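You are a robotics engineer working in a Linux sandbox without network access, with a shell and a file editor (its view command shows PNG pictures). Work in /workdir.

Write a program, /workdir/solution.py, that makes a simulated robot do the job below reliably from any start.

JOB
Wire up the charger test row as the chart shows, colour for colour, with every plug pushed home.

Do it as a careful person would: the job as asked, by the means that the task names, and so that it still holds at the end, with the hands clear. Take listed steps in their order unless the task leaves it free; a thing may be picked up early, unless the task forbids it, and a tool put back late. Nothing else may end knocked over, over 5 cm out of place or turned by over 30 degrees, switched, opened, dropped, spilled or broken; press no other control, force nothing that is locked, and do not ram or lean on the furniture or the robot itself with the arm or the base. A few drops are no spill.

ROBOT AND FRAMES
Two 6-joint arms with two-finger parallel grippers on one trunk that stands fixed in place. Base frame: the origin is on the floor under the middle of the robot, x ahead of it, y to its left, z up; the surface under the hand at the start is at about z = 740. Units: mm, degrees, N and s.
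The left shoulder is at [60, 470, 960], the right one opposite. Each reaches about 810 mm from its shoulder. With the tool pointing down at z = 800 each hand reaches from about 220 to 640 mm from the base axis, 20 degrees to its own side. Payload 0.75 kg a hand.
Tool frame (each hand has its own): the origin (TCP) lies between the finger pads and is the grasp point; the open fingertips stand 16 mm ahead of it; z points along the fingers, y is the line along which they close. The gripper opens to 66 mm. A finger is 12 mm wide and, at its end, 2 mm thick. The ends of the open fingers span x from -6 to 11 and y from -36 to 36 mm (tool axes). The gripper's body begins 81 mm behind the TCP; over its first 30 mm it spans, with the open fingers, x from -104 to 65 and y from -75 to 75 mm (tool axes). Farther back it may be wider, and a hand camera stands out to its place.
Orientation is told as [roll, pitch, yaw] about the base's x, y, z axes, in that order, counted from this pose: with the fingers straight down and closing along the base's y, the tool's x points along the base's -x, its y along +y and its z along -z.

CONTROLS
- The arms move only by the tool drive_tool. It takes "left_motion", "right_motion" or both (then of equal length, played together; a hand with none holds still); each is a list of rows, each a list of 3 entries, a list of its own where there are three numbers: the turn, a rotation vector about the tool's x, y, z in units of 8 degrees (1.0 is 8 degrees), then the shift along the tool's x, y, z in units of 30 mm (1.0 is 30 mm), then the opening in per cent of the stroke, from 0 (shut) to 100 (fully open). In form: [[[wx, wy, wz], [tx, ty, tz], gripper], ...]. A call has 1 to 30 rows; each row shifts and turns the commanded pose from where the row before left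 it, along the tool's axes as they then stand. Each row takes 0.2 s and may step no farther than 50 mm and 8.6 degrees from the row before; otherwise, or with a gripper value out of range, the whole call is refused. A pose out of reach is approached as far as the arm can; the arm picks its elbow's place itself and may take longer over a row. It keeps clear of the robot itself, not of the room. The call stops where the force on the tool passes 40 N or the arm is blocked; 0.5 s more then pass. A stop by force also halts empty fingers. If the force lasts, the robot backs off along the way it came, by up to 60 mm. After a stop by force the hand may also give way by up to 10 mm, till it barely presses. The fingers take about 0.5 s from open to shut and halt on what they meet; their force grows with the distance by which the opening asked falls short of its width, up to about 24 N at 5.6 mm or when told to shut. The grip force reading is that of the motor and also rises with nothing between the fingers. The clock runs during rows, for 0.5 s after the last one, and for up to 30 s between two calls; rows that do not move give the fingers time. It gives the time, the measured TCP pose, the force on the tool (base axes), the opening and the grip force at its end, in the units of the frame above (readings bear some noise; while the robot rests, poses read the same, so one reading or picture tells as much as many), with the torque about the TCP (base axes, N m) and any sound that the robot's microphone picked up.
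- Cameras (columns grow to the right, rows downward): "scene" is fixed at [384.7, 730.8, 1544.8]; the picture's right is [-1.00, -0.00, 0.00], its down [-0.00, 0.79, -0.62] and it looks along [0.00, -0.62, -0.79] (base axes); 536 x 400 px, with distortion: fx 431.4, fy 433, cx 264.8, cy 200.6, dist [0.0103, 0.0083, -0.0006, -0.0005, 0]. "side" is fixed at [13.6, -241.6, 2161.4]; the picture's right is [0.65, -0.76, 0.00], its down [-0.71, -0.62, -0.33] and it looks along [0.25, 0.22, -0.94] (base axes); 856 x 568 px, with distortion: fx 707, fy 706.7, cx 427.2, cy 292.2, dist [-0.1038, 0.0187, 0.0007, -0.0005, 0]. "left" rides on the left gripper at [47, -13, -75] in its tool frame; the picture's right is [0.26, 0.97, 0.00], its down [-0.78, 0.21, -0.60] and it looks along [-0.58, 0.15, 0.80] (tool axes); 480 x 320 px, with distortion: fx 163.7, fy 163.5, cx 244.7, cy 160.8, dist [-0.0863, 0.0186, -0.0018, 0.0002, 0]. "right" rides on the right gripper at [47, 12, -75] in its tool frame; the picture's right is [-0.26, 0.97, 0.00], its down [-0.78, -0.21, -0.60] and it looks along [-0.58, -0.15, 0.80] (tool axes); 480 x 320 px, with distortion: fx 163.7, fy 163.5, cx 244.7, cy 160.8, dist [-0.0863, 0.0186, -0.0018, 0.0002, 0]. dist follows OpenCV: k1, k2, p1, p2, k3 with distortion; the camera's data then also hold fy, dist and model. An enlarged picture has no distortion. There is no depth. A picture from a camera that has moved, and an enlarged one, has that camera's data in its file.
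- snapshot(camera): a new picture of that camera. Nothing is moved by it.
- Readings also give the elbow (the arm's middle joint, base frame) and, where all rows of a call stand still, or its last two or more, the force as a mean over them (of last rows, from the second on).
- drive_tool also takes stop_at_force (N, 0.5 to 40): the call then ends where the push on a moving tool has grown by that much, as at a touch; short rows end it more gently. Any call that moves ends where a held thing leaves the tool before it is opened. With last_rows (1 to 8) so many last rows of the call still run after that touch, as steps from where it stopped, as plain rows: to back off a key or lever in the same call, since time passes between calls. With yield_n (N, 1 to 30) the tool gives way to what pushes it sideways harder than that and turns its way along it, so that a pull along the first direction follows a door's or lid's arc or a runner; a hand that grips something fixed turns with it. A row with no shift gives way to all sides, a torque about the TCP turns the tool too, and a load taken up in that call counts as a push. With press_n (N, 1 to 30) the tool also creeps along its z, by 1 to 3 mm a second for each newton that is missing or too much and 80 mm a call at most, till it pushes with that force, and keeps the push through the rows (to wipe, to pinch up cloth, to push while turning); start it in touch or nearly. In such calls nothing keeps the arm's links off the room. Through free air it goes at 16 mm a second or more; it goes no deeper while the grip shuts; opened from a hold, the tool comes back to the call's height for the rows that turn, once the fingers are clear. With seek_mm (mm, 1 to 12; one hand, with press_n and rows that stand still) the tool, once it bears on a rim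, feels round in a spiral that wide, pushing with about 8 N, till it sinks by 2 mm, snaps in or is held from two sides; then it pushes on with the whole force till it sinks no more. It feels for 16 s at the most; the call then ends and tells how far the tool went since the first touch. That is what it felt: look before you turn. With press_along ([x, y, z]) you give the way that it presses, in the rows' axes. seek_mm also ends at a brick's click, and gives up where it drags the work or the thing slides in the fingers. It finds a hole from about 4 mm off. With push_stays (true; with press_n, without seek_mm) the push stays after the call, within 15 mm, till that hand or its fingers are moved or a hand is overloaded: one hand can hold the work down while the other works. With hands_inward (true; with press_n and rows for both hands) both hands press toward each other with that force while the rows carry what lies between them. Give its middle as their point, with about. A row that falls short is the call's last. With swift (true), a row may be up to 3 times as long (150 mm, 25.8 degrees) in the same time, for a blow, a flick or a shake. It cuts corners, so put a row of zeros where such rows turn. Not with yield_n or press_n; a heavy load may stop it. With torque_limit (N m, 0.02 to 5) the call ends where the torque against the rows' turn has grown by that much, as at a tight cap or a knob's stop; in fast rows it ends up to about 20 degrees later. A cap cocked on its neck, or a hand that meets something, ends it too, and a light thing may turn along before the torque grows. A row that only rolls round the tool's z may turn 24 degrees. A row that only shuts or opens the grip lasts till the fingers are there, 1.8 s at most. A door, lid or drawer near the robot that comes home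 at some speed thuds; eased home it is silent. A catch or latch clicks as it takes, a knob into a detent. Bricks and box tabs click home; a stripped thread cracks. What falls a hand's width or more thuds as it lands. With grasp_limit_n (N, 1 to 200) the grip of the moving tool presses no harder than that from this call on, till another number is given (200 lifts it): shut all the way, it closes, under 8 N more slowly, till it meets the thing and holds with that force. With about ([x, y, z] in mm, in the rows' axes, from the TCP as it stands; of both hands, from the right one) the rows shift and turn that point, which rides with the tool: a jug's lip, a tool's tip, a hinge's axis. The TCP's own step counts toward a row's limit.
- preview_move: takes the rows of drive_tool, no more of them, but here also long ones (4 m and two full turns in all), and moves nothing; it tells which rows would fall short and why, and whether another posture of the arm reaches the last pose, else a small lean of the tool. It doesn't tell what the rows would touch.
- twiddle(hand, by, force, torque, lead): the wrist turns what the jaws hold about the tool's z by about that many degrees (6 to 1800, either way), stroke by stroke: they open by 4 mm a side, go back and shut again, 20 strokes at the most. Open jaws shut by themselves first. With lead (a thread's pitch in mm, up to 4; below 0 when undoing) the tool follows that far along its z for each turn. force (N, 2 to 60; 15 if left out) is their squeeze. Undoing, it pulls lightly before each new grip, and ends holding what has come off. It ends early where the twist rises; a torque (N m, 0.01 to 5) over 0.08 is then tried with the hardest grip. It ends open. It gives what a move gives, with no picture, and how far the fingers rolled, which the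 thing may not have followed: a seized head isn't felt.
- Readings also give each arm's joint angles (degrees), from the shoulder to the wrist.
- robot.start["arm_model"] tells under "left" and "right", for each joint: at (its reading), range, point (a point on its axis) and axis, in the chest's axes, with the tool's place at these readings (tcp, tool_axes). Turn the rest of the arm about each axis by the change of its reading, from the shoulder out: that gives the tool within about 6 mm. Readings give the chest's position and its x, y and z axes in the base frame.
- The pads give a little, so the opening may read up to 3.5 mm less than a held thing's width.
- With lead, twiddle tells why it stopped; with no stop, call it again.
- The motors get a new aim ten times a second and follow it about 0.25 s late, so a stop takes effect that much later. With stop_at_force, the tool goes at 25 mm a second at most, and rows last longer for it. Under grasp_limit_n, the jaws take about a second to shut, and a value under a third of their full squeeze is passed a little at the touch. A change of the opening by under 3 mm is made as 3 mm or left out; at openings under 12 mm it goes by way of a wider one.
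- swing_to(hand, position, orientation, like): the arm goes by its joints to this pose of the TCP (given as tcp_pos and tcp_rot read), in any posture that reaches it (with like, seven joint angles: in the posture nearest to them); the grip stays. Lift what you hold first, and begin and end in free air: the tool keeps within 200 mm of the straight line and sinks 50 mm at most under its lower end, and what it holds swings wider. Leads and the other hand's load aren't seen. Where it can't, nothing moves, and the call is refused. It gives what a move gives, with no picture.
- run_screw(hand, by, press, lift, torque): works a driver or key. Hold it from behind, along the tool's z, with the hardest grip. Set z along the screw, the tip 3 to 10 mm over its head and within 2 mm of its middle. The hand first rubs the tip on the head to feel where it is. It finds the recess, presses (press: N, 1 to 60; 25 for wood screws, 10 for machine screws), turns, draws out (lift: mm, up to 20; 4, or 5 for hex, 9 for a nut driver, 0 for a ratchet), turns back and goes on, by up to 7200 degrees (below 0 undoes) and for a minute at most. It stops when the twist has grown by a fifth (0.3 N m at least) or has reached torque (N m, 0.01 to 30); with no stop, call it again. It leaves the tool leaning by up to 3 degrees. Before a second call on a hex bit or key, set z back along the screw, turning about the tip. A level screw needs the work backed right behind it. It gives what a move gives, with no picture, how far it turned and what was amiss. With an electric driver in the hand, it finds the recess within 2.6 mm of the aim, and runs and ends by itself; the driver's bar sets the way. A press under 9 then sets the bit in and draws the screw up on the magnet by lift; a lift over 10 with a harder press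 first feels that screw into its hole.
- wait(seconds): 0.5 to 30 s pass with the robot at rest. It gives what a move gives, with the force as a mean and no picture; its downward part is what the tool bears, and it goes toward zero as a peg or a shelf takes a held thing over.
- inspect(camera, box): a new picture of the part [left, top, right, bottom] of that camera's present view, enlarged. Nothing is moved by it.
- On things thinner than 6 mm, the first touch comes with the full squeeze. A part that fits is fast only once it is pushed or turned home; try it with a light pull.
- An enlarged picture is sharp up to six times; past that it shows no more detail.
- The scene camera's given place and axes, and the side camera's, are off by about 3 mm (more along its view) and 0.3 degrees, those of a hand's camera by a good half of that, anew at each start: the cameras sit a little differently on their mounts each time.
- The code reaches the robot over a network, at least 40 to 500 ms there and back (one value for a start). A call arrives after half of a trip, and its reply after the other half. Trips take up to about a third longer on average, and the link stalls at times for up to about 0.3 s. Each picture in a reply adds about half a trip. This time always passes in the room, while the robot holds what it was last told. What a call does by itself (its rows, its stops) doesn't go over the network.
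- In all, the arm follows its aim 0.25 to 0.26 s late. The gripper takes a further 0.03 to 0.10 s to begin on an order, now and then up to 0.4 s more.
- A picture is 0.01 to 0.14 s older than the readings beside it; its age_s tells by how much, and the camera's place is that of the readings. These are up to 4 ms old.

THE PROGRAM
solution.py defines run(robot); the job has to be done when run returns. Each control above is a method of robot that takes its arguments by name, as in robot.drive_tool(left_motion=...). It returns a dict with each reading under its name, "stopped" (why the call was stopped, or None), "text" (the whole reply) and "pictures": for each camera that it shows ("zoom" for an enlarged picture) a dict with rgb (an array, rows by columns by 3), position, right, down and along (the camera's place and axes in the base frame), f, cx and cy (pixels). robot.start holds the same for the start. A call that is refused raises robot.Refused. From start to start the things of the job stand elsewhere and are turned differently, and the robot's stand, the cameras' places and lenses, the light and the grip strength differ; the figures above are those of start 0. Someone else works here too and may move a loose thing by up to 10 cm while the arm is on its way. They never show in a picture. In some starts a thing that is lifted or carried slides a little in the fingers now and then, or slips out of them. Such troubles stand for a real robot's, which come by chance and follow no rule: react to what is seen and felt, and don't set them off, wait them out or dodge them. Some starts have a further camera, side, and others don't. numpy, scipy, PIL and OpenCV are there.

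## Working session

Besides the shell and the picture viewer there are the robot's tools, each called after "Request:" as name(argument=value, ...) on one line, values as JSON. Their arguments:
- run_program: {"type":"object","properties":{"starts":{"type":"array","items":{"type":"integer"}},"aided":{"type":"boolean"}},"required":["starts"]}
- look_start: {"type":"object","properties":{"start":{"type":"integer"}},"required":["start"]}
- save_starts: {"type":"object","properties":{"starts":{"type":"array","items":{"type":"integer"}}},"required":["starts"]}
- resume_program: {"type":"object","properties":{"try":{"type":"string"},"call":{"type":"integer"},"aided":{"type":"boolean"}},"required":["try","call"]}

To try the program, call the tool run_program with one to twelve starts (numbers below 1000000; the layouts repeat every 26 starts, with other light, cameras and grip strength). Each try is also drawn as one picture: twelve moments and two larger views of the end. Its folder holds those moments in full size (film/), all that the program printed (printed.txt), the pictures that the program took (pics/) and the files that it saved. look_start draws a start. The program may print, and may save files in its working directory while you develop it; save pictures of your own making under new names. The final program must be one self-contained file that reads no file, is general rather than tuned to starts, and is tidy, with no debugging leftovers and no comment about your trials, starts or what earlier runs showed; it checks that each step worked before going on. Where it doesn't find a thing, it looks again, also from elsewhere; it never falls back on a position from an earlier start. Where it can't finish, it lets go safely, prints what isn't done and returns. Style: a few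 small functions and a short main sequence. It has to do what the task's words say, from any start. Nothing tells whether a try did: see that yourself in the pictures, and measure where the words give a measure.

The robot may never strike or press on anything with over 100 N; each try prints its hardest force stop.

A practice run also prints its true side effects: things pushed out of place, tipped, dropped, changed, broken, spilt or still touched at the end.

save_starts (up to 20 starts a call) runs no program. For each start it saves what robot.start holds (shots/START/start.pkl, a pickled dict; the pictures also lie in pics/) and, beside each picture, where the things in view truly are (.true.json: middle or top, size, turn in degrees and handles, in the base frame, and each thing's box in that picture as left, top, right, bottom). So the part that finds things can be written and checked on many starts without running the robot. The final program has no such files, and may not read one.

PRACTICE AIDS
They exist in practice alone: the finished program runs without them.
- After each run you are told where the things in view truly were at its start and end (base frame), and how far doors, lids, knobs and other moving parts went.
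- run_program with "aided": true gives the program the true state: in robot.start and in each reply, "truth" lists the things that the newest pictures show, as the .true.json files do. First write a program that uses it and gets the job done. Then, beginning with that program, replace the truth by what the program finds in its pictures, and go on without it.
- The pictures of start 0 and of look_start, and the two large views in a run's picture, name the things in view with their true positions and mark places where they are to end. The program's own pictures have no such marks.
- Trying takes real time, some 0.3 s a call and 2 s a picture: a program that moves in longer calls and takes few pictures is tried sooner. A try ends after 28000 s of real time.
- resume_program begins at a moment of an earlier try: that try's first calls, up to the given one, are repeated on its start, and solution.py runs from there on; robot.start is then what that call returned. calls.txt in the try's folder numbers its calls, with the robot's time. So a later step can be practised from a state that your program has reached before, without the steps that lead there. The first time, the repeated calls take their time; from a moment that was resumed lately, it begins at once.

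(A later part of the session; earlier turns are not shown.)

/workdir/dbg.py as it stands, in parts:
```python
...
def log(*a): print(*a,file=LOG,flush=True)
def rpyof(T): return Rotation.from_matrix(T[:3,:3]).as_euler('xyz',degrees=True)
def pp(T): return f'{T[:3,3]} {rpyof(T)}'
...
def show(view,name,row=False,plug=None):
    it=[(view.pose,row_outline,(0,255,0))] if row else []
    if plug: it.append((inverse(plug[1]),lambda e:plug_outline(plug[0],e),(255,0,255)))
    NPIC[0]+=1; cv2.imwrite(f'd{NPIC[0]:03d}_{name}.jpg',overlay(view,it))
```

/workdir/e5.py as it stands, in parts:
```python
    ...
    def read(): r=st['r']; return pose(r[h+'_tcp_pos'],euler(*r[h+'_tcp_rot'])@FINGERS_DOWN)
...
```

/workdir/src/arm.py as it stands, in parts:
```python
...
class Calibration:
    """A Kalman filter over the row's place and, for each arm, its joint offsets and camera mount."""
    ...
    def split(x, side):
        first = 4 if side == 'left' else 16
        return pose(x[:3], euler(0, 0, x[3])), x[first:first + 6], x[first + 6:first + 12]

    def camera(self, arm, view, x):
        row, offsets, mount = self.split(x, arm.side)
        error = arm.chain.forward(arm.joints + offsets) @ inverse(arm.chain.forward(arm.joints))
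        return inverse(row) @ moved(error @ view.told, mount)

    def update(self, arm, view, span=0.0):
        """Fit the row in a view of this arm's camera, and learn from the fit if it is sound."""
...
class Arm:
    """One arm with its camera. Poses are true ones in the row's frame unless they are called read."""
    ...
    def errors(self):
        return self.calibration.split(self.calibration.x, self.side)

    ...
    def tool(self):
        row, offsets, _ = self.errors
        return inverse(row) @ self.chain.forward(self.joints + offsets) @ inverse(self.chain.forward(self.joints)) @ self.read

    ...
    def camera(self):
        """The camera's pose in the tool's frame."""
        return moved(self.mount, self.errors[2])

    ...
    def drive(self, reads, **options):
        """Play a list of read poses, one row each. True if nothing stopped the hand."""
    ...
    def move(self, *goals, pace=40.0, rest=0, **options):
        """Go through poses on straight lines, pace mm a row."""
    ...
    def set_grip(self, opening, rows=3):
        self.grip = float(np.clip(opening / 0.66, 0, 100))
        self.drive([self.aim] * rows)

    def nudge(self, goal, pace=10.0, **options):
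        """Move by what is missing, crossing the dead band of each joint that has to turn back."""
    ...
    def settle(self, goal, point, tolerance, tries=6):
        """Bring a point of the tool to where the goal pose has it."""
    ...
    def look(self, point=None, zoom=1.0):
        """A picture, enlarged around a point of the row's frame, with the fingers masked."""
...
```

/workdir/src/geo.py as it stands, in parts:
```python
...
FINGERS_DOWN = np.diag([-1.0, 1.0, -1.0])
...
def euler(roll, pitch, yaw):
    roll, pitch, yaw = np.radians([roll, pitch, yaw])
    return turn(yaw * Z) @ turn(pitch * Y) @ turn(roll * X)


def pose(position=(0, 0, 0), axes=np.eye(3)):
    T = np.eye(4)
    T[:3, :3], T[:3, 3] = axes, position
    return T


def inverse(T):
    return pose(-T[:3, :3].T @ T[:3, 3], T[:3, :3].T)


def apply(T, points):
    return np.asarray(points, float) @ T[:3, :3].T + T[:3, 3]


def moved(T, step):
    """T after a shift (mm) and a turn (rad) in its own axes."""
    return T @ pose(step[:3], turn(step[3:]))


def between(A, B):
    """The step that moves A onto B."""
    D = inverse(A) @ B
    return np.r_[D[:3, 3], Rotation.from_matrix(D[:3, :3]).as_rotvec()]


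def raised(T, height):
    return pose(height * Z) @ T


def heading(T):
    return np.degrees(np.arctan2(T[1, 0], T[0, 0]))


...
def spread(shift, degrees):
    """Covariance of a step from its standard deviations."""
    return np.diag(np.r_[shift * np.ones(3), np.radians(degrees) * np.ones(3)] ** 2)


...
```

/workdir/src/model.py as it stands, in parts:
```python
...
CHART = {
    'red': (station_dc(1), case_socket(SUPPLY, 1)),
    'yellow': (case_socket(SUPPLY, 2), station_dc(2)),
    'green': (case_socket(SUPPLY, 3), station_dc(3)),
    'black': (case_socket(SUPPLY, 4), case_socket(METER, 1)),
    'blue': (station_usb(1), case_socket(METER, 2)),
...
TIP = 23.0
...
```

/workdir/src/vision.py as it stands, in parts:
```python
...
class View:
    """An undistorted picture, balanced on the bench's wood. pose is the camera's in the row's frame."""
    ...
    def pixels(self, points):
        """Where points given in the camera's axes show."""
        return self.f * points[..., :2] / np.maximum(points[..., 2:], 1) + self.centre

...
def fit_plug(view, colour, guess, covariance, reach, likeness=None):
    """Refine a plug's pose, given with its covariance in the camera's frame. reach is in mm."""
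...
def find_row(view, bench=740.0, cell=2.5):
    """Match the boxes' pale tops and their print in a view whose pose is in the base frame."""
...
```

```bash
cd /workdir && cat src/geo.py src/model.py
```

```text
from collections import namedtuple

import cv2
import numpy as np
from scipy.spatial.transform import Rotation

X, Y, Z = np.eye(3)
FINGERS_DOWN = np.diag([-1.0, 1.0, -1.0])


# ---------------------------------------------------------------- geometry

def unit(v):
    return v / (np.linalg.norm(v, axis=-1, keepdims=True) + 1e-12)


def turn(vector):
    return cv2.Rodrigues(np.array(vector, float))[0]


def euler(roll, pitch, yaw):
    roll, pitch, yaw = np.radians([roll, pitch, yaw])
    return turn(yaw * Z) @ turn(pitch * Y) @ turn(roll * X)


def pose(position=(0, 0, 0), axes=np.eye(3)):
    T = np.eye(4)
    T[:3, :3], T[:3, 3] = axes, position
    return T


def inverse(T):
    return pose(-T[:3, :3].T @ T[:3, 3], T[:3, :3].T)


def apply(T, points):
    return np.asarray(points, float) @ T[:3, :3].T + T[:3, 3]


def moved(T, step):
    """T after a shift (mm) and a turn (rad) in its own axes."""
    return T @ pose(step[:3], turn(step[3:]))


def between(A, B):
    """The step that moves A onto B."""
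    D = inverse(A) @ B
    return np.r_[D[:3, 3], Rotation.from_matrix(D[:3, :3]).as_rotvec()]


def raised(T, height):
    return pose(height * Z) @ T


def heading(T):
    return np.degrees(np.arctan2(T[1, 0], T[0, 0]))


def wrapped(degrees):
    return (degrees + 180) % 360 - 180


def spread(shift, degrees):
    """Covariance of a step from its standard deviations."""
    return np.diag(np.r_[shift * np.ones(3), np.radians(degrees) * np.ones(3)] ** 2)


class Chain:
    """Kinematics of one arm, with angles in degrees."""
    JOINTS = [0, 1, 3, 4, 5, 6]

    def __init__(self, start, side):
        model = start['arm_model'][side]
        chest = np.array(start['chest position'], float)
        self.limits = np.array(model['range'])[self.JOINTS]
        self.points = np.array(model['point'])[self.JOINTS] + chest
        self.axes = unit(np.array(model['axis'])[self.JOINTS])
        self.tool = pose(model['tcp'] + chest, Rotation.from_matrix(np.transpose(model['tool_axes'])).as_matrix())
        links = self.links(-np.array(model['at'])[self.JOINTS])
        self.points = np.array([apply(L, p) for L, p in zip(links, self.points)])
        self.axes = np.round([L[:3, :3] @ a for L, a in zip(links, self.axes)])
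        self.tool = links[-1] @ self.tool
        self.signs = self.axes.sum(1)

    def links(self, q):
        T, out = np.eye(4), []
        for axis, point, angle in zip(self.axes, self.points, np.radians(q)):
            R = turn(axis * angle)
            T = T @ pose(point - R @ point, R)
            out.append(T)
        return out

    def forward(self, q):
        return self.links(q)[-1] @ self.tool

    def solve(self, T, margin=0.0):
        """Elbow-up joint angles for a tool pose, or None if it is out of reach."""
        shoulder, elbow, wrist = self.points[[1, 2, 4]]
        hand = T @ inverse(self.tool)
        d = apply(hand, wrist) - shoulder
        upper, fore = elbow - shoulder, wrist - elbow
        a, b, c = (np.linalg.norm(v) for v in (upper, fore, d))
        if not abs(a - b) + 1 < c < a + b:
            return None
        lean = np.arctan2(np.hypot(d[0], d[1]), d[2]) - np.arccos((a * a + c * c - b * b) / (2 * a * c))
        bend = np.pi - np.arccos((a * a + b * b - c * c) / (2 * a * b))
        q1, q2 = np.arctan2(d[1], d[0]), lean - np.arctan2(upper[0], upper[2])
        q3 = lean + bend - np.arctan2(fore[0], fore[2]) - q2
        W = (turn(q1 * Z) @ turn((q2 + q3) * Y)).T @ hand[:3, :3]
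        q = np.degrees([q1, q2, q3, np.arctan2(W[1, 2], W[0, 2]), np.arccos(np.clip(W[2, 2], -1, 1)),
                        np.arctan2(W[2, 1], -W[2, 0])]) * self.signs
        inside = np.all(q > self.limits[:, 0] + margin) and np.all(q < self.limits[:, 1] - margin)
        return q if inside else None


# ---------------------------------------------------------------- the things of the job
# Everything is placed in the row's frame: the origin is on the bench under the middle
# of the front faces, x runs into the boxes, y to the left and z up.

PITCH = 159.5
STATIONS = (2 * PITCH, 0.0, -2 * PITCH)
SUPPLY, METER = PITCH, -PITCH
STATION_SIZE = (70.6, 53.2, 78.2)       # depth, half width, height
CASE_SIZE = (86.0, 90.3, 76.2)
BOXES = [(np.array([0, y - w, 0]), np.array([d, y + w, h]))
         for ys, (d, w, h) in ((STATIONS, STATION_SIZE), ((SUPPLY, METER), CASE_SIZE)) for y in ys]


def station_dc(number):
    return np.array([0, STATIONS[number - 1] + 27, 28])


def station_usb(number):
    return np.array([0, STATIONS[number - 1] - 27, 66.1])


def case_socket(middle, place):
    return np.array([0, middle + 100 - 40 * place, 32])


CHART = {
    'red': (station_dc(1), case_socket(SUPPLY, 1)),
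    'yellow': (case_socket(SUPPLY, 2), station_dc(2)),
    'green': (case_socket(SUPPLY, 3), station_dc(3)),
    'black': (case_socket(SUPPLY, 4), case_socket(METER, 1)),
    'blue': (station_usb(1), case_socket(METER, 2)),
    'white': (station_usb(2), case_socket(METER, 3)),
    'orange': (case_socket(METER, 4), station_usb(3)),
}
USB = ('blue', 'white', 'orange')

# A plug's frame: the origin in the middle of its body, x toward the tip.
BODY = 13.0                             # half length of the body
TIP = 23.0


def half_size(colour):
    return np.array([BODY, 9.0 if colour in USB else 6.0, 6.0])


TONES = {name: np.array(rgb, float) for name, rgb in {
    'wood': (190, 165, 120), 'grain': (165, 125, 95), 'hole': (60, 50, 40),
    'grey': (125, 135, 150), 'cream': (200, 195, 180),
    'red': (190, 58, 55), 'yellow': (212, 185, 45), 'green': (52, 135, 70), 'black': (45, 43, 42),
    'blue': (50, 90, 180), 'white': (215, 215, 215), 'orange': (228, 120, 48)}.items()}

# The hull of one finger in tool axes, with y counted outward from its pad.
FINGER = [np.array([(s * x, y, z) for s in (1, -1) for x, y, z in part], float) for part in (
    [(6.2, 0, 16.3), (6.2, 2.3, 16.3), (12, 0, -48), (10, 20, -16), (12, 20, -48)],
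    [(12.5, 10, -20), (12.5, 20, -14), (12.5, 29, -15), (12.5, 36, -21), (12.5, 37, -32), (12.5, 0, -48)],
    [(12, 0, -40), (12, 36, -34), (14, 2, -68), (14, 40, -68)])]


def row_edges():
    """Points on the row's sharp edges. Each has a tangent, a direction across it, the normal
    of its face, the step in log colour across it, a side that must be unseen, and a weight."""
    edges, none = [], np.zeros(3)

    def step(a, b):
        return np.log(TONES[b] / TONES[a])

    def line(a, b, across, normal, change, gap, unseen=none, weight=1.0):
        a, b = np.array(a, float), np.array(b, float)
        count = max(2, int(np.linalg.norm(b - a) / gap))
        for t in (np.arange(count) + 0.5) / count:
            edges.append((a + t * (b - a), unit(b - a), across, normal, change, unseen, weight))

    def ring(middle, radius, change, count):
        for angle in np.arange(count) * 2 * np.pi / count:
            out = np.cos(angle) * Y + np.sin(angle) * Z
            edges.append((middle + radius * out, np.cross(X, out), out, -X, change, none, 1.0))

    def slot(middle, change):
        for s in (1, -1):
            line(middle + 3.1 * s * Z - 6 * Y, middle + 3.1 * s * Z + 6 * Y, s * Z, -X, change, 2.5)
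            line(middle + 6.9 * s * Y - 2 * Z, middle + 6.9 * s * Y + 2 * Z, s * Y, -X, change, 1.3)

    depth, half, top = STATION_SIZE
    for number, y in enumerate(STATIONS, 1):
        for z, below, above in ((17.6, 'wood', 'black'), (40.9, 'black', 'grain'), (55.8, 'grain', 'white')):
            line([0, y - half + 3, z], [0, y + half - 3, z], Z, -X, step(below, above), 6)
            for s in (1, -1):
                line([3, y + s * half, z], [depth - 3, y + s * half, z], Z, s * Y, step(below, above), 8)
        ring(station_dc(number), 7.15, step('white', 'black'), 16)
        ring(station_dc(number), 4.95, step('black', 'white'), 12)
        slot(station_usb(number), step('hole', 'white'))
        rim = step('white', 'wood')
        for s in (1, -1):
            side = y + s * (half - 0.3)
            line([0.6, side, 20], [0.6, side, 39], s * Y, -X, step('black', 'wood'), 4, s * Y, 0.3)
            line([4, side, top - 0.5], [depth - 4, side, top - 0.5], s * Y, Z, rim, 8, s * Y, 0.3)
        line([depth - 0.5, y - half + 4, top - 0.5], [depth - 0.5, y + half - 4, top - 0.5], X, Z, rim, 8, X, 0.3)
    depth, half, top = CASE_SIZE
    for y, tone in ((SUPPLY, 'grey'), (METER, 'cream')):
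        for place in (1, 2, 3, 4):
            if y == SUPPLY or place == 1:
                ring(case_socket(y, place), 3.3, step('hole', tone), 12)
            else:
                slot(case_socket(y, place), step('hole', tone))
        hue = step('wood', tone) - step('wood', tone).mean()
        line([0, y - half + 5, 0.45], [0, y + half - 5, 0.45], Z, -X, hue, 6, weight=0.4)
        for s in (1, -1):
            side = y + s * (half - 0.5)
            line([1, side, 5], [1, side, top - 5], s * Y, -X, -hue, 8, s * Y, 0.2)
    return [np.array(column, float) for column in zip(*edges)]


ROW_EDGES = row_edges()


def crosses(origins, directions, low, high):
    """Which rays pass through a box."""
    t = np.stack([low - origins, high - origins]) / np.where(abs(directions) < 1e-9, 1e-9, directions)
    enter, leave = t.min(0).max(-1), t.max(0).min(-1)
    return (enter < leave) & (leave > 0)


def row_outline(eye):
    points, tangents, across, normals, steps, unseen, weights = ROW_EDGES
    sight = unit(eye - points)
    seen = ((sight * normals).sum(1) > 0.15) & ((sight * unseen).sum(1) <= 0)
    for low, high in BOXES:
        seen &= ~crosses(points + 2 * normals, sight, low, high)
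    return points[seen], tangents[seen], across[seen], weights[seen], steps[seen]


def plug_outline(colour, eye, rounding=2.0):
    """Points on the silhouette of a plug's rounded body and strain relief."""
    half = half_size(colour)
    core, axes, found = half - rounding, np.eye(3), []
    for k in range(3):
        i, j = (k + 1) % 3, (k + 2) % 3
        for a, b in ((1, 1), (1, -1), (-1, 1), (-1, -1)):
            middle = a * core[i] * axes[i] + b * core[j] * axes[j]
            sight = eye - middle
            out = unit(np.cross(axes[k], sight))
            out *= np.sign(a * out[i] + b * out[j])
            out = unit(out - rounding * unit(sight * (1 - axes[k])) / np.linalg.norm(sight) * -1)
            if min(a * out[i], b * out[j]) >= 0:
                found += [(middle + t * axes[k] + rounding * out, axes[k], out)
                          for t in np.linspace(-core[k], core[k], 10 if k == 0 else 8)]
    body = len(found)
    for s in (1, -1):
        out = s * unit(np.cross(X, eye))
        found += [(x * X + (3.9 + 0.1 * (x + BODY)) * out, unit(X + 0.1 * out), out) for x in np.linspace(-22, -14.5, 5)]
    points, tangents, across = (np.array(column) for column in zip(*found))
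    sight = unit(eye - points)
    relief = np.arange(len(points)) >= body
    behind = crosses(points - 60 * sight, sight, -half - 0.5, half + 0.5)
    under = crosses(points - 60 * sight, sight, np.array([-30, -3.6, -3.6]), np.array([-BODY - 1, 3.6, 3.6]))
    keep = np.where(relief, ~behind, ~under)
    return points[keep], tangents[keep], across[keep], np.where(relief, 0.5, 1.0)[keep], None
```

```bash
cd /workdir && cat src/vision.py
```

```text
# ---------------------------------------------------------------- pictures

def sample(image, uv):
    flat = np.asarray(uv, np.float32).reshape(-1, uv.shape[-2], 2)
    values = cv2.remap(image, flat, None, cv2.INTER_LINEAR)
    return values.reshape(uv.shape[:-1] + image.shape[2:])


def tone_features(rgb):
    """Two log chromas and a down-weighted log brightness."""
    r, g, b = np.moveaxis(np.log(np.maximum(rgb, 0) + 12), -1, 0)
    return np.stack([r - g, b - g, 0.3 * (r + g + b) / 3], -1)


class View:
    """An undistorted picture, balanced on the bench's wood. pose is the camera's in the row's frame."""

    def __init__(self, picture, gains=1.0):
        self.f, self.centre = picture['f'], np.array([picture['cx'], picture['cy']])
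        axes = np.transpose([picture['right'], picture['down'], picture['along']])
        self.told = pose(picture['position'], Rotation.from_matrix(axes).as_matrix())
        self.pose = self.told
        rgb = cv2.GaussianBlur(np.asarray(picture['rgb'], np.float32), (0, 0), 0.6)
        self.gains = np.ones(3) * gains
        few = rgb[::4, ::4].reshape(-1, 3)
        for tolerance in (0.2, 0.08):
            gap = tone_features(few * self.gains) - tone_features(TONES['wood'])
            wood = (np.hypot(gap[:, 0], gap[:, 1]) < tolerance) & (abs(gap[:, 2]) < 0.18)
            if wood.mean() > 0.06:
                self.gains = TONES['wood'] / np.median(few[wood], axis=0)
        self.rgb = (rgb * self.gains).astype(np.float32)
        self.clear = np.zeros(rgb.shape[:2], np.float32)
        self.clear[2:-2, 2:-2] = 1

    def pixels(self, points):
        """Where points given in the camera's axes show."""
        return self.f * points[..., :2] / np.maximum(points[..., 2:], 1) + self.centre

    def hide(self, points, margin=0):
        """Leave out the hull of points given in the camera's axes."""
        hull = cv2.convexHull(np.round(self.pixels(points)).astype(np.int32))
        cv2.fillConvexPoly(self.clear, hull, 0)
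        if margin >= 1:
            cv2.polylines(self.clear, [hull], True, 0, int(2 * margin))

    def shows(self, uv):
        return sample(self.clear, uv) > 0.99

    def likeness(self, colour):
        """For each pixel, 0 to 1: how much nearer it is to a lead's colour than to any other."""
        features = tone_features(self.rgb)
        gaps = {name: np.linalg.norm(features - tone_features(TONES[name]), axis=-1) for name in ('wood', *CHART)}
        own = gaps.pop(colour)
        other = np.min(list(gaps.values()), axis=0)
        return np.clip(0.5 + 1.5 * (other - own) / (other + own + 1e-6), 0, 1).astype(np.float32)


Fit = namedtuple('Fit', 'pose covariance found share')


def lay_out(view, eye, outline):
    """An outline as a camera at eye sees it: its points in the camera's axes, pixels and normals."""
    points, tangents, across, weights, steps = outline(eye[:3, 3])
    local = apply(inverse(eye), points)
    uv = view.pixels(local)
    normals = unit(view.pixels(local + 0.1 * tangents @ eye[:3, :3]) - uv)[:, ::-1] * [1, -1]
    normals *= np.sign(((view.pixels(local + 0.1 * across @ eye[:3, :3]) - uv) * normals).sum(1))[:, None]
    return local, uv, normals, weights, steps


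def edge_profiles(view, uv, normals, offsets, steps, likeness):
    """Edge strength along each normal: by the expected colour step, or by leaving a plug's colour."""
    def at(image, shift):
        return sample(image, uv[:, None] + (offsets + shift)[None, :, None] * normals[:, None])

    change = (at(view.rgb, 0.8) - at(view.rgb, -0.8)) / (0.5 * (at(view.rgb, 2.5) + at(view.rgb, -2.5)) + 15)
    if likeness is None:
        strength = (change * steps[:, None]).sum(2) / (steps ** 2).sum(1)[:, None]
        return strength * (at(view.clear, 2) * at(view.clear, -2) > 0.99)
    strength = np.linalg.norm(change, axis=2) * np.clip(at(likeness, -2.5) - at(likeness, 2.5), 0, 1)
    return strength * (at(view.clear, -2) > 0.99)


def strongest(profiles, offsets):
    i = np.clip(profiles.argmax(1), 1, len(offsets) - 2)
    a, b, c = (profiles[np.arange(len(i)), i + k] for k in (-1, 0, 1))
    place = offsets[i] + (offsets[1] - offsets[0]) * np.clip((a - c) / np.minimum(2 * (a - 2 * b + c), -1e-9), -0.5, 0.5)
    return place, b * ((b >= a) & (b >= c) & (a > 0) & (c > 0))


def fit_edges(view, outline, guess, covariance, reaches, slack, likeness=None, start=None):
    """Move the camera's pose in a thing's frame until the thing's outline lies on the picture's edges.
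    reaches are the search distances in pixels, slack is the model's error in mm."""
    eye, prior = guess if start is None else start, np.linalg.inv(covariance)
    for reach in reaches:
        local, uv, normals, weights, steps = lay_out(view, eye, outline)
        seen = (local[:, 2] > 20) & view.shows(uv - 2 * normals) if len(uv) else np.zeros(0, bool)
        if seen.sum() < 8:
            return Fit(guess, covariance, 0, 0.0)
        local, uv, normals, weights = local[seen], uv[seen], normals[seen], weights[seen]
        offsets = np.arange(-reach - 0.5, reach + 0.6, 0.5)
        profiles = edge_profiles(view, uv, normals, offsets, None if steps is None else steps[seen], likeness)
        gaps, strength = strongest(profiles * np.exp(-0.2 * (offsets / reach) ** 2), offsets)
        noise = np.hypot(0.5, slack * view.f / local[:, 2])
        trust = weights * np.clip(strength / 0.2, 0, 1) ** 2 * (strength > 0.05) / noise ** 2
        sight = local / local[:, 2:]
        slope = np.c_[normals, -(normals * sight[:, :2]).sum(1)] * view.f / local[:, 2:]
        J = -np.c_[slope, np.cross(local, slope)]
        step, pull = np.zeros(6), prior @ between(eye, guess)
        for _ in range(6):
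            w = trust / (1 + ((gaps - J @ step) / (reach / 4)) ** 2)
            information = J.T @ (J * w[:, None]) + prior
            step = np.linalg.solve(information, J.T @ (w * gaps) + pull)
        eye = moved(eye, step)
    good = (strength > 0.05) & (abs(gaps - J @ step) < 0.6 + noise / 2)
    return Fit(eye, np.linalg.inv(information), int(good.sum()), float(good.mean()))


def swing_search(view, eye, span):
    """The camera's pose, turned by up to span degrees, that lays most of the row's edges on the picture's."""
    local, uv, normals, weights, steps = lay_out(view, eye, row_outline)
    near = (local[:, 2] > 20) & np.all(abs(uv - view.centre) < 2 * view.f, axis=1)
    if near.sum() < 20:
        return eye
    local, normals, steps = local[near], normals[near], steps[near] / (steps[near] ** 2).sum(1)[:, None]
    grid = np.radians(np.linspace(-span, span, 2 * int(np.radians(span) * view.f / 2 + 1) + 1))
    turns = Rotation.from_rotvec(np.stack(np.meshgrid(grid, grid, grid[::2]), -1).reshape(-1, 3)).as_matrix()
    log = np.log(cv2.GaussianBlur(view.rgb, (0, 0), 1.0) + 15)
    clear = cv2.erode(view.clear, np.ones((5, 5)))[..., None]
    gradient = [cv2.Sobel(log, -1, *order) / 8 * clear for order in ((1, 0), (0, 1))]
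    scores = []
    for chunk in np.array_split(turns, len(turns) // 500 + 1):
        gx, gy = ((sample(g, view.pixels(local @ chunk)) * steps).sum(2) for g in gradient)
        along, aside = gx * normals[:, 0] + gy * normals[:, 1], gx * normals[:, 1] - gy * normals[:, 0]
        scores.append(np.clip(along - abs(aside), -0.02, 0.1).sum(1))
    return eye @ pose(axes=turns[np.concatenate(scores).argmax()])


def carried(covariance, T):
    """The covariance of steps in a frame's axes, told for the frame that lies at T in it."""
    R, (x, y, z) = T[:3, :3].T, T[:3, 3]
    A = np.block([[R, R @ np.array([[0, z, -y], [-z, 0, x], [y, -x, 0]])], [np.zeros((3, 3)), R]])
    return A @ covariance @ A.T


def fit_plug(view, colour, guess, covariance, reach, likeness=None):
    """Refine a plug's pose, given with its covariance in the camera's frame. reach is in mm."""
    likeness = view.likeness(colour) if likeness is None else likeness
    pixels = max(3.0, reach * view.f / guess[2, 3])
    fit = fit_edges(view, lambda eye: plug_outline(colour, eye), inverse(guess), carried(covariance, inverse(guess)),
                    np.r_[pixels, np.geomspace(pixels, 2.5, 6), 2.5], 0.15, likeness)
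    return fit._replace(pose=inverse(fit.pose), covariance=carried(fit.covariance, inverse(fit.pose)))


def plan_view(view, corner, axes, size, cell, image=None):
    """The picture laid flat: rows run against x and columns against y from a corner, in these axes."""
    down, across = np.meshgrid(*((np.arange(int(s / cell)) + 0.5) * cell for s in size), indexing='ij')
    local = apply(inverse(view.pose), corner - down[..., None] * axes[:, 0] - across[..., None] * axes[:, 1])
    uv = view.pixels(local)
    return sample(view.rgb if image is None else image, uv), view.shows(uv) & (local[..., 2] > 20)


def find_row(view, bench=740.0, cell=2.5):
    """Match the boxes' pale tops and their print in a view whose pose is in the base frame."""
    x, y = np.meshgrid(100 - np.arange(cell / 2, 110, cell), 390 - np.arange(cell / 2, 780, cell), indexing='ij')
    tops, ink = np.zeros((2,) + x.shape, np.float32)
    for low, high in BOXES:
        tops[(x > low[0]) & (x < high[0]) & (y > low[1]) & (y < high[1])] = 1
    for middle in STATIONS:
        ink[(abs(np.hypot(y - middle, x - 35) - 24) < 0.7 * cell) | ((abs(y - middle) < 7) & (abs(x - 35) < 12))] = 1
    for middle in (SUPPLY, METER):
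        ink[(abs(y - middle) < 70) & ((abs(x - 61) < 14) | (abs(x - 21) < 7))] = 1
    best = (-1.0, None)
    for yaw in np.arange(-20, 20.1, 1.5):
        axes = euler(0, 0, yaw)
        corner = axes @ [850, 650, bench + 77]
        rgb, seen = plan_view(view, corner, axes, (550, 1300), cell)
        log = np.log(rgb + 8)
        pale = np.clip(log[..., 2] - log[..., 0], -0.45, -0.1) * seen - 0.45 * ~seen
        light = log.mean(2)
        dark = np.minimum(cv2.morphologyEx(light, cv2.MORPH_CLOSE, np.ones((7, 7))) - light, 0.6) * (pale > -0.3)
        score = sum(cv2.matchTemplate(np.float32(image), pattern, cv2.TM_CCOEFF_NORMED)
                    for image, pattern in ((pale, tops), (cv2.blur(np.float32(dark), (3, 3)), ink)))
        _, peak, _, (j, i) = cv2.minMaxLoc(score)
        if peak > best[0]:
            best = (peak, pose(corner - axes @ [i * cell + 100, j * cell + 390, 77], axes))
    return best
```

```bash
cd /workdir && cat src/arm.py dbg.py e6.py build.sh mont.py
```

```text
# ---------------------------------------------------------------- the robot

class Calibration:
    """A Kalman filter over the row's place and, for each arm, its joint offsets and camera mount."""

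    def __init__(self, row):
        arm = np.r_[0.6, 0.6, 0.8, 2.0, 1.5, 2.0, [1.7] * 3, np.radians([0.2] * 3)]
        self.x = np.r_[row[:3, 3], heading(row), np.zeros(24)]
        self.P = np.diag(np.r_[9, 9, 2, 0.8, arm, arm] ** 2)

    @staticmethod
    def split(x, side):
        first = 4 if side == 'left' else 16
        return pose(x[:3], euler(0, 0, x[3])), x[first:first + 6], x[first + 6:first + 12]

    def camera(self, arm, view, x):
        row, offsets, mount = self.split(x, arm.side)
        error = arm.chain.forward(arm.joints + offsets) @ inverse(arm.chain.forward(arm.joints))
        return inverse(row) @ moved(error @ view.told, mount)

    def update(self, arm, view, span=0.0):
        """Fit the row in a view of this arm's camera, and learn from the fit if it is sound."""
        guess = view.pose
        A = np.transpose([between(guess, self.camera(arm, view, self.x + 0.001 * e)) / 0.001 for e in np.eye(28)])
        S = A @ self.P @ A.T + spread(0.5, 0.15)
        reach = max(3.0, view.f / 60)
        fit = fit_edges(view, row_outline, guess, S, np.r_[reach, np.geomspace(reach, 2, 5)], 0.6,
                        start=swing_search(view, guess, span) if span else None)
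        step = between(guess, fit.pose)
        weight = np.linalg.inv(S)
        if fit.found < 20 or fit.share < 0.4 or step @ weight @ step > 30:
            return None
        gain = self.P @ A.T @ weight
        self.x = self.x + gain @ step
        self.P = self.P - gain @ (S - fit.covariance) @ gain.T + 1e-4 * np.diag(np.diag(self.P))
        view.pose = fit.pose
        return fit


class Arm:
    """One arm with its camera. Poses are true ones in the row's frame unless they are called read."""
    PLAY = np.array([0.15, 0.85, 0.5, 0.25, 0.25, 0.2])       # half the friction dead band of each joint

    def __init__(self, robot, side, calibration):
        self.robot, self.side, self.calibration = robot, side, calibration
        self.chain = Chain(robot.start, side)
        self.note(robot.start)
        self.aim, self.grip, self.gains = self.read, 100.0, 1.0
        self.drift = np.zeros(6)
        self.lens = robot.start['pictures'][side]
        self.mount = inverse(self.chain.forward(np.array(robot.start['arm_model'][side]['at'])[Chain.JOINTS])) @ View(self.lens).told

    def note(self, reply):
        self.reply = reply
        self.read = pose(reply[self.side + '_tcp_pos'], euler(*reply[self.side + '_tcp_rot']) @ FINGERS_DOWN)
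        self.joints = np.array(reply[self.side + '_joint angles'])[Chain.JOINTS]
        self.opening = reply[self.side + '_opening']
        self.force = np.array(reply[self.side + '_ft_force'])

    @property
    def errors(self):
        return self.calibration.split(self.calibration.x, self.side)

    @property
    def tool(self):
        row, offsets, _ = self.errors
        return inverse(row) @ self.chain.forward(self.joints + offsets) @ inverse(self.chain.forward(self.joints)) @ self.read

    @property
    def camera(self):
        """The camera's pose in the tool's frame."""
        return moved(self.mount, self.errors[2])

    def solve(self, T, margin=0.0):
        row, offsets, _ = self.errors
        q = self.chain.solve(row @ T, -3)
        if q is None:
            return None
        q = q - offsets
        low, high = self.chain.limits.T
        return q if np.all(q > low + margin) and np.all(q < high - margin) and q[2] > 14 + margin else None

    def drive(self, reads, **options):
        """Play a list of read poses, one row each. True if nothing stopped the hand."""
        for first in range(0, len(reads), 30):
            rows = []
            for T in reads[first:first + 30]:
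                step, self.aim = between(self.aim, T), T
                rows.append([(np.degrees(step[3:]) / 8).tolist(), (step[:3] / 30).tolist(), float(self.grip)])
            self.note(self.robot.drive_tool(**{self.side + '_motion': rows}, **options))
            stopped = self.reply['stopped'] or 'out of reach' in self.reply['text']
            if stopped or 'press_n' in options:
                self.aim = self.read
            if stopped:
                return False
        return True

    def steps_to(self, start, goal, pace):
        step = between(start, goal)
        count = int(max(np.linalg.norm(step[:3]) / pace, np.degrees(np.linalg.norm(step[3:])) / 8)) + 1
        return [moved(start, step * (i + 1) / count) for i in range(count)]

    def move(self, *goals, pace=40.0, rest=0, **options):
        """Go through poses on straight lines, pace mm a row."""
        reads = [self.aim]
        for goal in goals:
            reads += self.steps_to(reads[-1], self.chain.forward(self.solve(goal, -3)), pace)
        before = self.joints
        done = self.drive(reads[1:] + reads[-1:] * rest, **options)
        change = self.joints - before
        self.drift = np.where(abs(change) > 0.25, np.sign(change), self.drift)
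        return done

    def set_grip(self, opening, rows=3):
        self.grip = float(np.clip(opening / 0.66, 0, 100))
        self.drive([self.aim] * rows)

    def nudge(self, goal, pace=10.0, **options):
        """Move by what is missing, crossing the dead band of each joint that has to turn back."""
        missing = self.solve(goal, -5) - self.solve(self.tool, -9)
        aim = self.chain.solve(self.aim, -9)
        lag = aim - self.chain.solve(self.read, -9)
        wanted = np.clip(missing / 0.15, -1, 1) * (np.sign(missing) != self.drift) * np.where(self.drift == 0, 0.8, 1.6) * self.PLAY
        before = self.joints
        done = self.drive(self.steps_to(self.aim, self.chain.forward(aim + missing + wanted), pace) , **options)
        self.drift = np.where(abs(wanted) > 0.7 * self.PLAY, np.sign(missing), self.drift)
        return done

    def settle(self, goal, point, tolerance, tries=6):
        """Bring a point of the tool to where the goal pose has it."""
        for _ in range(tries):
            error = apply(self.tool, point) - apply(goal, point)
            if np.all(abs(error) < tolerance):
                return True
            self.nudge(goal)
        return False

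    def look(self, point=None, zoom=1.0):
        """A picture, enlarged around a point of the row's frame, with the fingers masked."""
        size = np.array(self.lens['rgb'].shape[1::-1])
        middle = size / 2
        if point is not None:
            local = apply(inverse(self.tool @ self.camera), point)
            ray = local[:2] / max(local[2], 1)
            k1, k2 = self.lens['dist'][:2]
            r2 = min(ray @ ray, 4)
            middle = self.lens['f'] * ray * (1 + k1 * r2 + k2 * r2 ** 2) + [self.lens['cx'], self.lens['cy']]
        half = size / zoom / 2
        middle = np.clip(middle, half, size - half)
        box = [int(round(v)) for v in np.r_[middle - half, middle + half]]
        view = View(self.robot.inspect(camera=self.side, box=box)['pictures']['zoom'], self.gains)
        self.gains = view.gains
        view.pose = self.calibration.camera(self, view, self.calibration.x)
        for s in (1, -1):
            for part in FINGER:
                view.hide(apply(inverse(self.camera), (part + [0, self.opening / 2, 0]) * [1, s, 1]), view.f / 160)
        return view


import pickle, time, sys
np.set_printoptions(precision=2, suppress=True, linewidth=200)
LOG=open('o.txt','w'); NPIC=[0]; T0=time.time()
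def log(*a): print(*a,file=LOG,flush=True)
def rpyof(T): return Rotation.from_matrix(T[:3,:3]).as_euler('xyz',degrees=True)
def pp(T): return f'{T[:3,3]} {rpyof(T)}'
def overlay(view,items,k=1):
    im=np.clip(view.rgb[:,:,::-1],0,255).astype(np.uint8).copy()
    im=cv2.resize(im,None,fx=k,fy=k,interpolation=cv2.INTER_CUBIC)
    cs,_=cv2.findContours(cv2.resize((view.clear>0).astype(np.uint8),None,fx=k,fy=k,interpolation=0),cv2.RETR_LIST,cv2.CHAIN_APPROX_NONE); cv2.drawContours(im,cs,-1,(255,255,0),1)
    for eye,outline,col in items:
        local,uv,*_=lay_out(view,eye,outline)
        for u,z in zip(uv,local[:,2]):
            if z>20 and abs(u).max()<3000: cv2.circle(im,tuple(np.round((u+.5)*k-.5).astype(int)),1,col,-1)
    return im
def show(view,name,row=False,plug=None):
    it=[(view.pose,row_outline,(0,255,0))] if row else []
    if plug: it.append((inverse(plug[1]),lambda e:plug_outline(plug[0],e),(255,0,255)))
    NPIC[0]+=1; cv2.imwrite(f'd{NPIC[0]:03d}_{name}.jpg',overlay(view,it))
def flat(x,y,yaw,z=6): return pose([x,y,z],euler(0,0,yaw))
def grasp(plug,tilt,along=-2,gap=1.0):
    t=np.radians(tilt); R=euler(0,-tilt,0)@FINGERS_DOWN
    up=16*np.cos(t)+6*np.sin(t)-6+gap
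    return plug@pose([along-up*np.tan(t),0,up],R)
def truth(robot,name,near):
    T=[t for t in robot.inspect(camera='scene',box=[0,0,100,75])['truth'] if t['name']==name+' plug']
    return min(T,key=lambda t:np.linalg.norm(np.array(t['centre'])-near))
def setup(robot):
    v=View(robot.inspect(camera='scene',box=[0,0,536,400])['pictures']['zoom']); sc,row=find_row(v); log('row',sc,pp(row))
    cal=Calibration(row); arms={s:Arm(robot,s,cal) for s in('left','right')}
    for s,sg in (('left',1),('right',-1)):
        a=arms[s]; a.move(pose([-150,sg*330,250],euler(0,-10,0)@FINGERS_DOWN))
    for s,sg in (('left',1),):
        a=arms[s]
        for i,(x,y,z,t,yaw) in enumerate(((-110,280,120,5,0),(-110,170,110,30,-20),(-120,330,110,25,-60),(-130,220,120,20,50))):
            a.move(pose([x,sg*y,z],euler(0,-t,sg*yaw)@FINGERS_DOWN),rest=1); v=a.look(); g=v.pose; f=cal.update(a,v,span=(6,3,2,2)[i])
            log(s,f and (f.found,f.share,between(g,f.pose)*[1,1,1,57,57,57]),cal.x[:16]); show(v,'cal',True)
    return cal,arms
def run(robot):
    cal,arms=setup(robot); a=arms['left']; colour='red'; tilt=TILT
    row=lambda: a.errors[0]
    t=[t for t in robot.start['truth'] if t['name']==colour+' plug'][0]
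    plug=inverse(row())@pose(t['centre'],euler(0,0,t['yaw']+90)); log('truth',pp(plug))
    a.grip=32/.66
    a.move(raised(grasp(plug,10),60),rest=1)
    v=a.look(plug[:3,3],3); f=fit_plug(v,colour,inverse(v.pose)@plug,spread([5,5,1.5],[2,2,5]),5); plug=v.pose@f.pose; log('seen',pp(plug),f.found,f.share); show(v,'plug',plug=(colour,f.pose))
    plug=flat(*plug[:2,3],heading(plug)); G=grasp(plug,tilt)
    a.move(raised(G,25)); a.settle(raised(G,15),[0,0,10],1.5); a.nudge(raised(G,3)); log('err',a.tool[:3,3]-G[:3,3])
    for i in range(4):
        a.nudge(G); log('err',a.tool[:3,3]-G[:3,3],a.force)
    v=a.look(plug[:3,3],5); f=fit_plug(v,colour,inverse(v.pose)@plug,spread([2,2,1],[2,2,3]),3); show(v,'pre',plug=(colour,f.pose)); held=a.camera@f.pose; log('pre',pp(v.pose@f.pose),pp(inverse(G)@plug),pp(held),f.share)
    a.set_grip(0,5); log('closed',a.opening,a.reply['left_grip_force'])
    a.move(raised(G,40))
    def inhand(held,name):
        v=a.look((a.tool@held)[:3,3],5); f=fit_plug(v,colour,inverse(a.camera)@held,spread([2,1,2],[1,4,1.5]),2); show(v,name,plug=(colour,f.pose)); held=a.camera@f.pose
        log(name,pp(held),f.found,f.share,np.sqrt(np.diag(f.covariance))*[1,1,1,57,57,57],'world',pp(row()@a.tool@held)); return held
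    nominal=inverse(G)@plug; nominal[[0,2],3]=held[[0,2],3]
    held=inhand(nominal,'lifted'); log(truth(robot,colour,a.read[:3,3]))
    S=CHART[colour][0]
    def at(d): return pose(S+[-TIP,0,0]+d)@inverse(held)
    for d in ([-25,0,22],[-15,15,15],[-15,-15,15],[-15,0,0]):
        a.move(at(np.array(d)),rest=1); v=a.look(S,2); g=v.pose; f=cal.update(a,v); log('row',f and (f.found,f.share,between(g,f.pose)*[1,1,1,57,57,57])); show(v,'sock',True)
    held=inhand(held,'front'); tip=apply(held,TIP*X)
    for i in range(5):
        a.nudge(at(np.array([-4,0,0]))); log('tip',apply(a.tool,tip)-S,rpyof(a.tool@held),a.force)
    sv=robot.start['pictures']
    def scene():
        for c in ('scene','side'):
            V=View(sv[c]); u=V.pixels(apply(inverse(V.told)@row(),S)); h=np.array(sv[c]['rgb'].shape[1::-1])/12
            robot.inspect(camera=c,box=[int(x) for x in np.r_[u-h,u+h]])
    scene(); held=inhand(held,'ready')
    a.drive([a.aim]*3,press_n=15,seek_mm=4,press_along=(held[:3,0]).tolist()); log(a.reply['text'])
    log('tip',apply(a.tool,tip)-S,rpyof(a.tool@held),a.force); scene(); held=inhand(held,'pushed'); log('tip',apply(a.tool@held,TIP*X)-S)
    a.set_grip(22); a.move(moved(a.tool,np.array([0,0,-40,0,0,0])),rest=1); scene()
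    log(truth(robot,colour,a.read[:3,3]),apply(row(),S))
TILT=35
#!/bin/bash
cd /workdir; cat src/geo.py src/model.py src/vision.py src/arm.py "$@" > solution.py; python3 -m py_compile solution.py
import sys, cv2, numpy as np
def mont(files, out, cols=3, W=536, H=400, label=True):
    ims=[]
    for f in files:
        im=cv2.imread(f) if isinstance(f,str) else f
        k=min(W/im.shape[1],H/im.shape[0])
        im=cv2.resize(im,None,fx=k,fy=k,interpolation=cv2.INTER_AREA if k<1 else cv2.INTER_CUBIC)
        c=np.zeros((H,W,3),np.uint8); c[:min(H,im.shape[0]),:min(W,im.shape[1])]=im[:H,:W]
        if label and isinstance(f,str): cv2.putText(c,f.split('/')[-1][:-4],(4,14),0,0.5,(0,0,255),1)
        ims.append(c)
    while len(ims)%cols: ims.append(np.zeros((H,W,3),np.uint8))
    cv2.imwrite(out,np.vstack([np.hstack(ims[i:i+cols]) for i in range(0,len(ims),cols)]))
if __name__=='__main__':
    out=sys.argv[1]; cols=int(sys.argv[2]); W=int(sys.argv[3]); H=int(sys.argv[4])
    mont(sys.argv[5:],out,cols,W,H)
```

```bash
cd /workdir/runs/010_start25 && python3 ../../mont.py ../../m.png 3 480 320 d005_plug.jpg d006_pre.jpg d007_lifted.jpg d009_sock.jpg d011_sock.jpg d012_front.jpg d013_ready.jpg d014_pushed.jpg pics/049_zoom.png pics/054_zoom.png pics/060_zoom.png pics/061_zoom.png
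```

```text
(no output)
```

View /workdir/m.png

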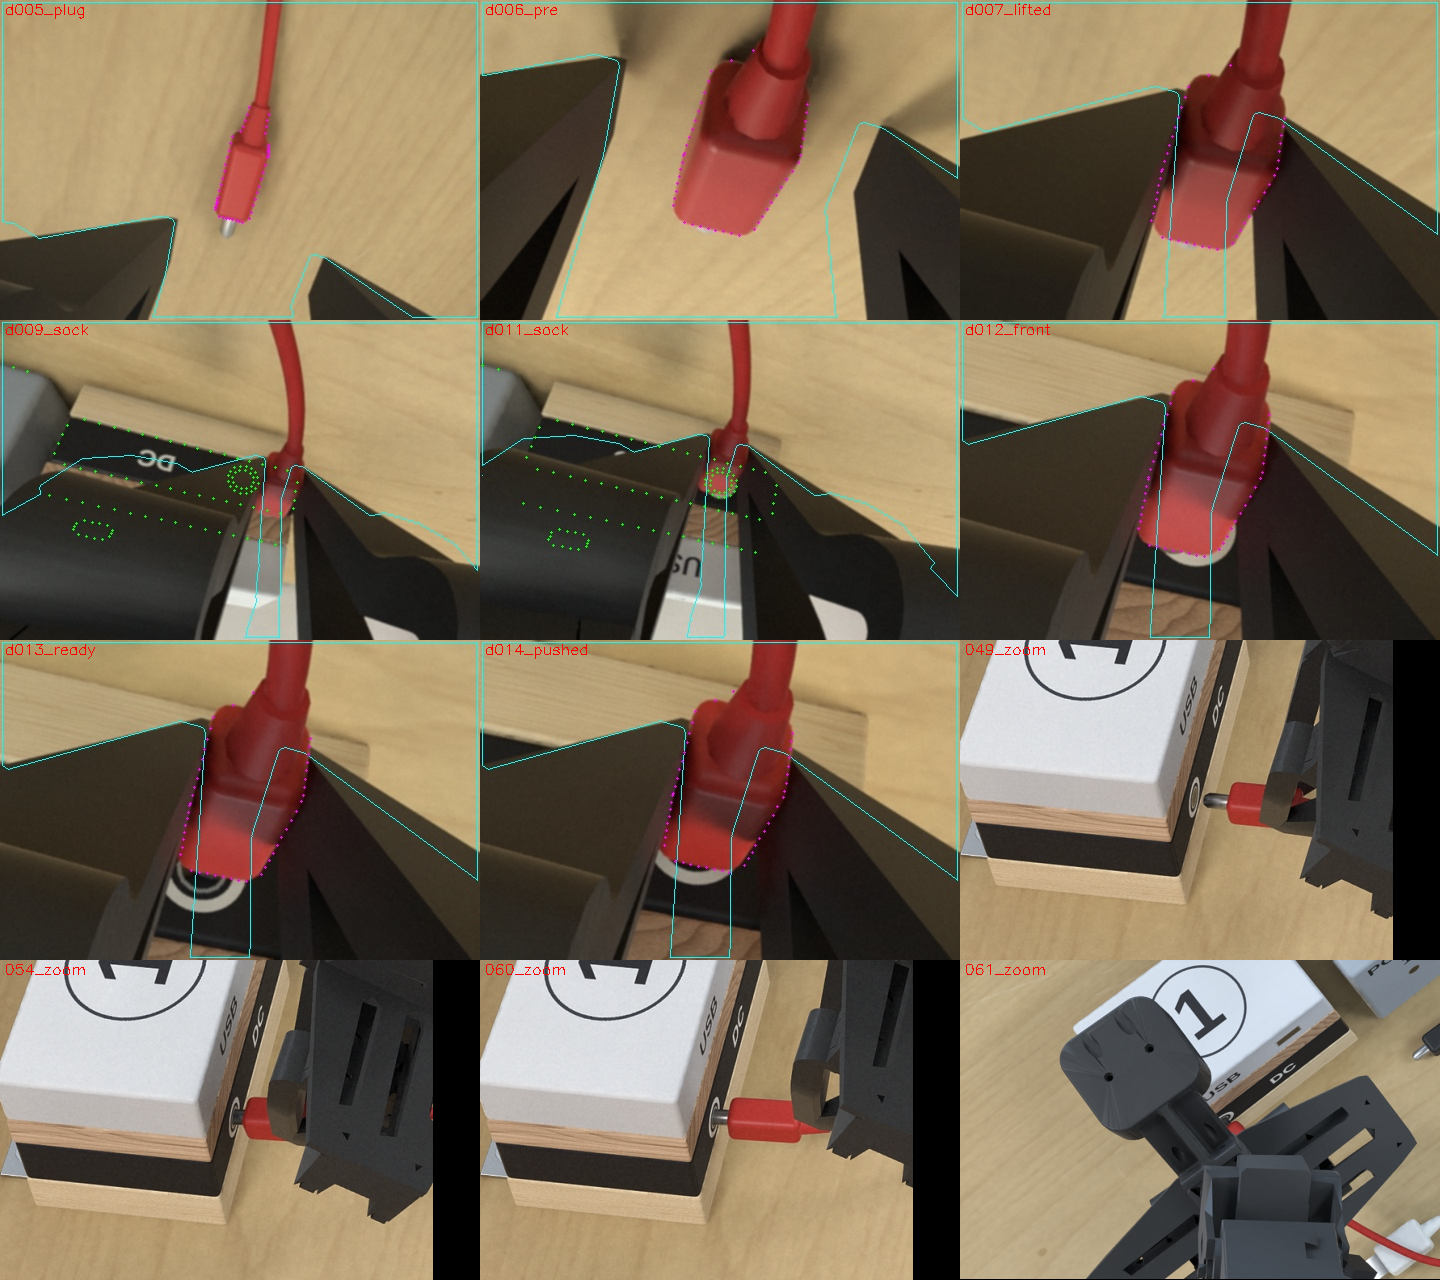

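```bash
cd /workdir && cat > e7.py <<'EOF'
def flat(x,y,yaw,z=6): return pose([x,y,z],euler(0,0,yaw))
def grasp(plug,tilt,along=-2,gap=1.0):
    t=np.radians(tilt); R=euler(0,-tilt,0)@FINGERS_DOWN
    up=16*np.cos(t)+6*np.sin(t)-6+gap
    return plug@pose([along-up*np.tan(t),0,up],R)
def truth(robot,name,near):
    T=[t for t in robot.inspect(camera='scene',box=[0,0,100,75])['truth'] if t['name']==name+' plug']
    return T and min(T,key=lambda t:np.linalg.norm(np.array(t['centre'])-near))
def setup(robot):
    v=View(robot.inspect(camera='scene',box=[0,0,536,400])['pictures']['zoom']); sc,row=find_row(v); log('row',sc,pp(row))
    cal=Calibration(row); arms={s:Arm(robot,s,cal) for s in('left','right')}
    for s,sg in (('left',1),('right',-1)):
        a=arms[s]; a.move(pose([-150,sg*330,250],euler(0,-10,0)@FINGERS_DOWN))
    for s,sg in (('left',1),):
        a=arms[s]
        for i,(x,y,z,t,yaw) in enumerate(((-110,280,120,5,0),(-110,170,110,30,-20),(-120,330,110,25,-60),(-130,220,120,20,50))):
            a.move(pose([x,sg*y,z],euler(0,-t,sg*yaw)@FINGERS_DOWN),rest=1); v=a.look(); g=v.pose; f=cal.update(a,v,span=(6,3,2,2)[i])
            log(s,f and (f.found,f.share,between(g,f.pose)*[1,1,1,57,57,57]))
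    return cal,arms
def brief(a): return [l for l in a.reply['text'].split('\n') if not l.startswith(('left_','right_','chest','left joints'))], a.force, a.reply.get('left_mean force'), list(a.reply.keys())[-6:]
def one(robot,cal,a,colour,S,tilt):
    row=lambda: a.errors[0]
    t=max([t for t in robot.start['truth'] if t['name']==colour+' plug'],key=lambda t:t['centre'][1])
    plug=inverse(row())@pose(t['centre'],euler(0,0,t['yaw']+90)); log('truth',pp(plug))
    a.grip=36/.66
    a.move(raised(a.tool,60),raised(grasp(plug,10),100),raised(grasp(plug,10),60),rest=1)
    v=a.look(plug[:3,3],3); f=fit_plug(v,colour,inverse(v.pose)@plug,spread([5,5,1.5],[2,2,5]),5); plug=v.pose@f.pose; log('seen',pp(plug),f.found,f.share); show(v,'plug',plug=(colour,f.pose))
    plug=flat(*plug[:2,3],heading(plug)); G=grasp(plug,tilt)
    a.move(raised(G,25)); a.settle(raised(G,15),[0,0,10],1.5); a.nudge(raised(G,3)); log('err',a.tool[:3,3]-G[:3,3])
    for i in range(2):
        a.nudge(G); log('err',a.tool[:3,3]-G[:3,3],a.force)
    v=a.look(plug[:3,3],5); f=fit_plug(v,colour,inverse(v.pose)@plug,spread([2,2,1],[2,2,3]),3); show(v,'pre',plug=(colour,f.pose)); held=a.camera@f.pose; log('pre',pp(v.pose@f.pose),pp(inverse(G)@plug),pp(held),f.share)
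    a.set_grip(0,5); log('closed',a.opening,a.reply['left_grip_force'])
    a.move(raised(G,40))
    def inhand(held,name):
        v=a.look((a.tool@held)[:3,3],4); f=fit_plug(v,colour,inverse(a.camera)@held,spread([2,1,2],[1,4,1.5]),2); show(v,name,row=True,plug=(colour,f.pose)); held=a.camera@f.pose
        log(name,pp(held),f.found,f.share,'world',pp(a.tool@held),'tip',apply(a.tool@held,TIP*X)-S); return held
    nominal=inverse(G)@plug; nominal[[0,2],3]=held[[0,2],3]
    held=inhand(nominal,'lifted')
    def at(d): return pose(S+[-TIP,0,0]+d)@inverse(held)
    for d in ([-40,0,45],[-25,20,40]):
        a.move(at(np.array(d)),rest=1); v=a.look(); g=v.pose; f=cal.update(a,v); log('row',f and (f.found,f.share,between(g,f.pose)*[1,1,1,57,57,57])); show(v,'sock',True)
    a.move(at(np.array([-20,0,0]))); a.nudge(at(np.array([-15,0,0])))
    held=inhand(held,'front'); tip=apply(held,TIP*X)
    for i in range(3):
        a.nudge(at(np.array([-4,0,0]))); log('tip',apply(a.tool,tip)-S,rpyof(a.tool@held),a.force)
    sv=robot.start['pictures']
    def scene(name):
        V=View(sv['scene']); u=V.pixels(apply(inverse(V.told)@row(),S)); h=np.array(sv['scene']['rgb'].shape[1::-1])/12
        r=robot.inspect(camera='scene',box=[int(x) for x in np.r_[u-h,u+h]]); show(View(r['pictures']['zoom']),name)
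        T=[t for t in r['truth'] if t['name']==colour+' plug']; log('  truth',T and min(T,key=lambda t:np.linalg.norm(np.array(t['centre'])-a.read[:3,3])))
    held=inhand(held,'ready'); scene('ready')
    a.drive([a.aim]*3,press_n=15,seek_mm=4,press_along=(held[:3,0]).tolist()); log(brief(a)); log('tip',apply(a.tool,tip)-S); scene('p15')
    for n in (22,30):
        a.drive([a.aim]*8,press_n=n,press_along=(held[:3,0]).tolist()); log(brief(a)); log('tip',apply(a.tool,tip)-S); scene('p%d'%n)
    held=inhand(held,'pushed')
    a.drive([moved(a.aim,np.r_[held[:3,0]*k,0,0,0]) for k in range(2,22,2)]); log(brief(a)); log('tip',apply(a.tool,tip)-S); scene('pos')
    a.aim=a.read
    a.set_grip(28); a.move(moved(a.tool,np.array([0,0,-40,0,0,0])),rest=1); scene('end')
def run(robot):
    cal,arms=setup(robot); a=arms['left']
    one(robot,cal,a,'red',CHART['red'][0],35)
    one(robot,cal,a,'blue',CHART['blue'][0],25)
EOF
./build.sh dbg.py e7.py
```

```text
(no output)
```

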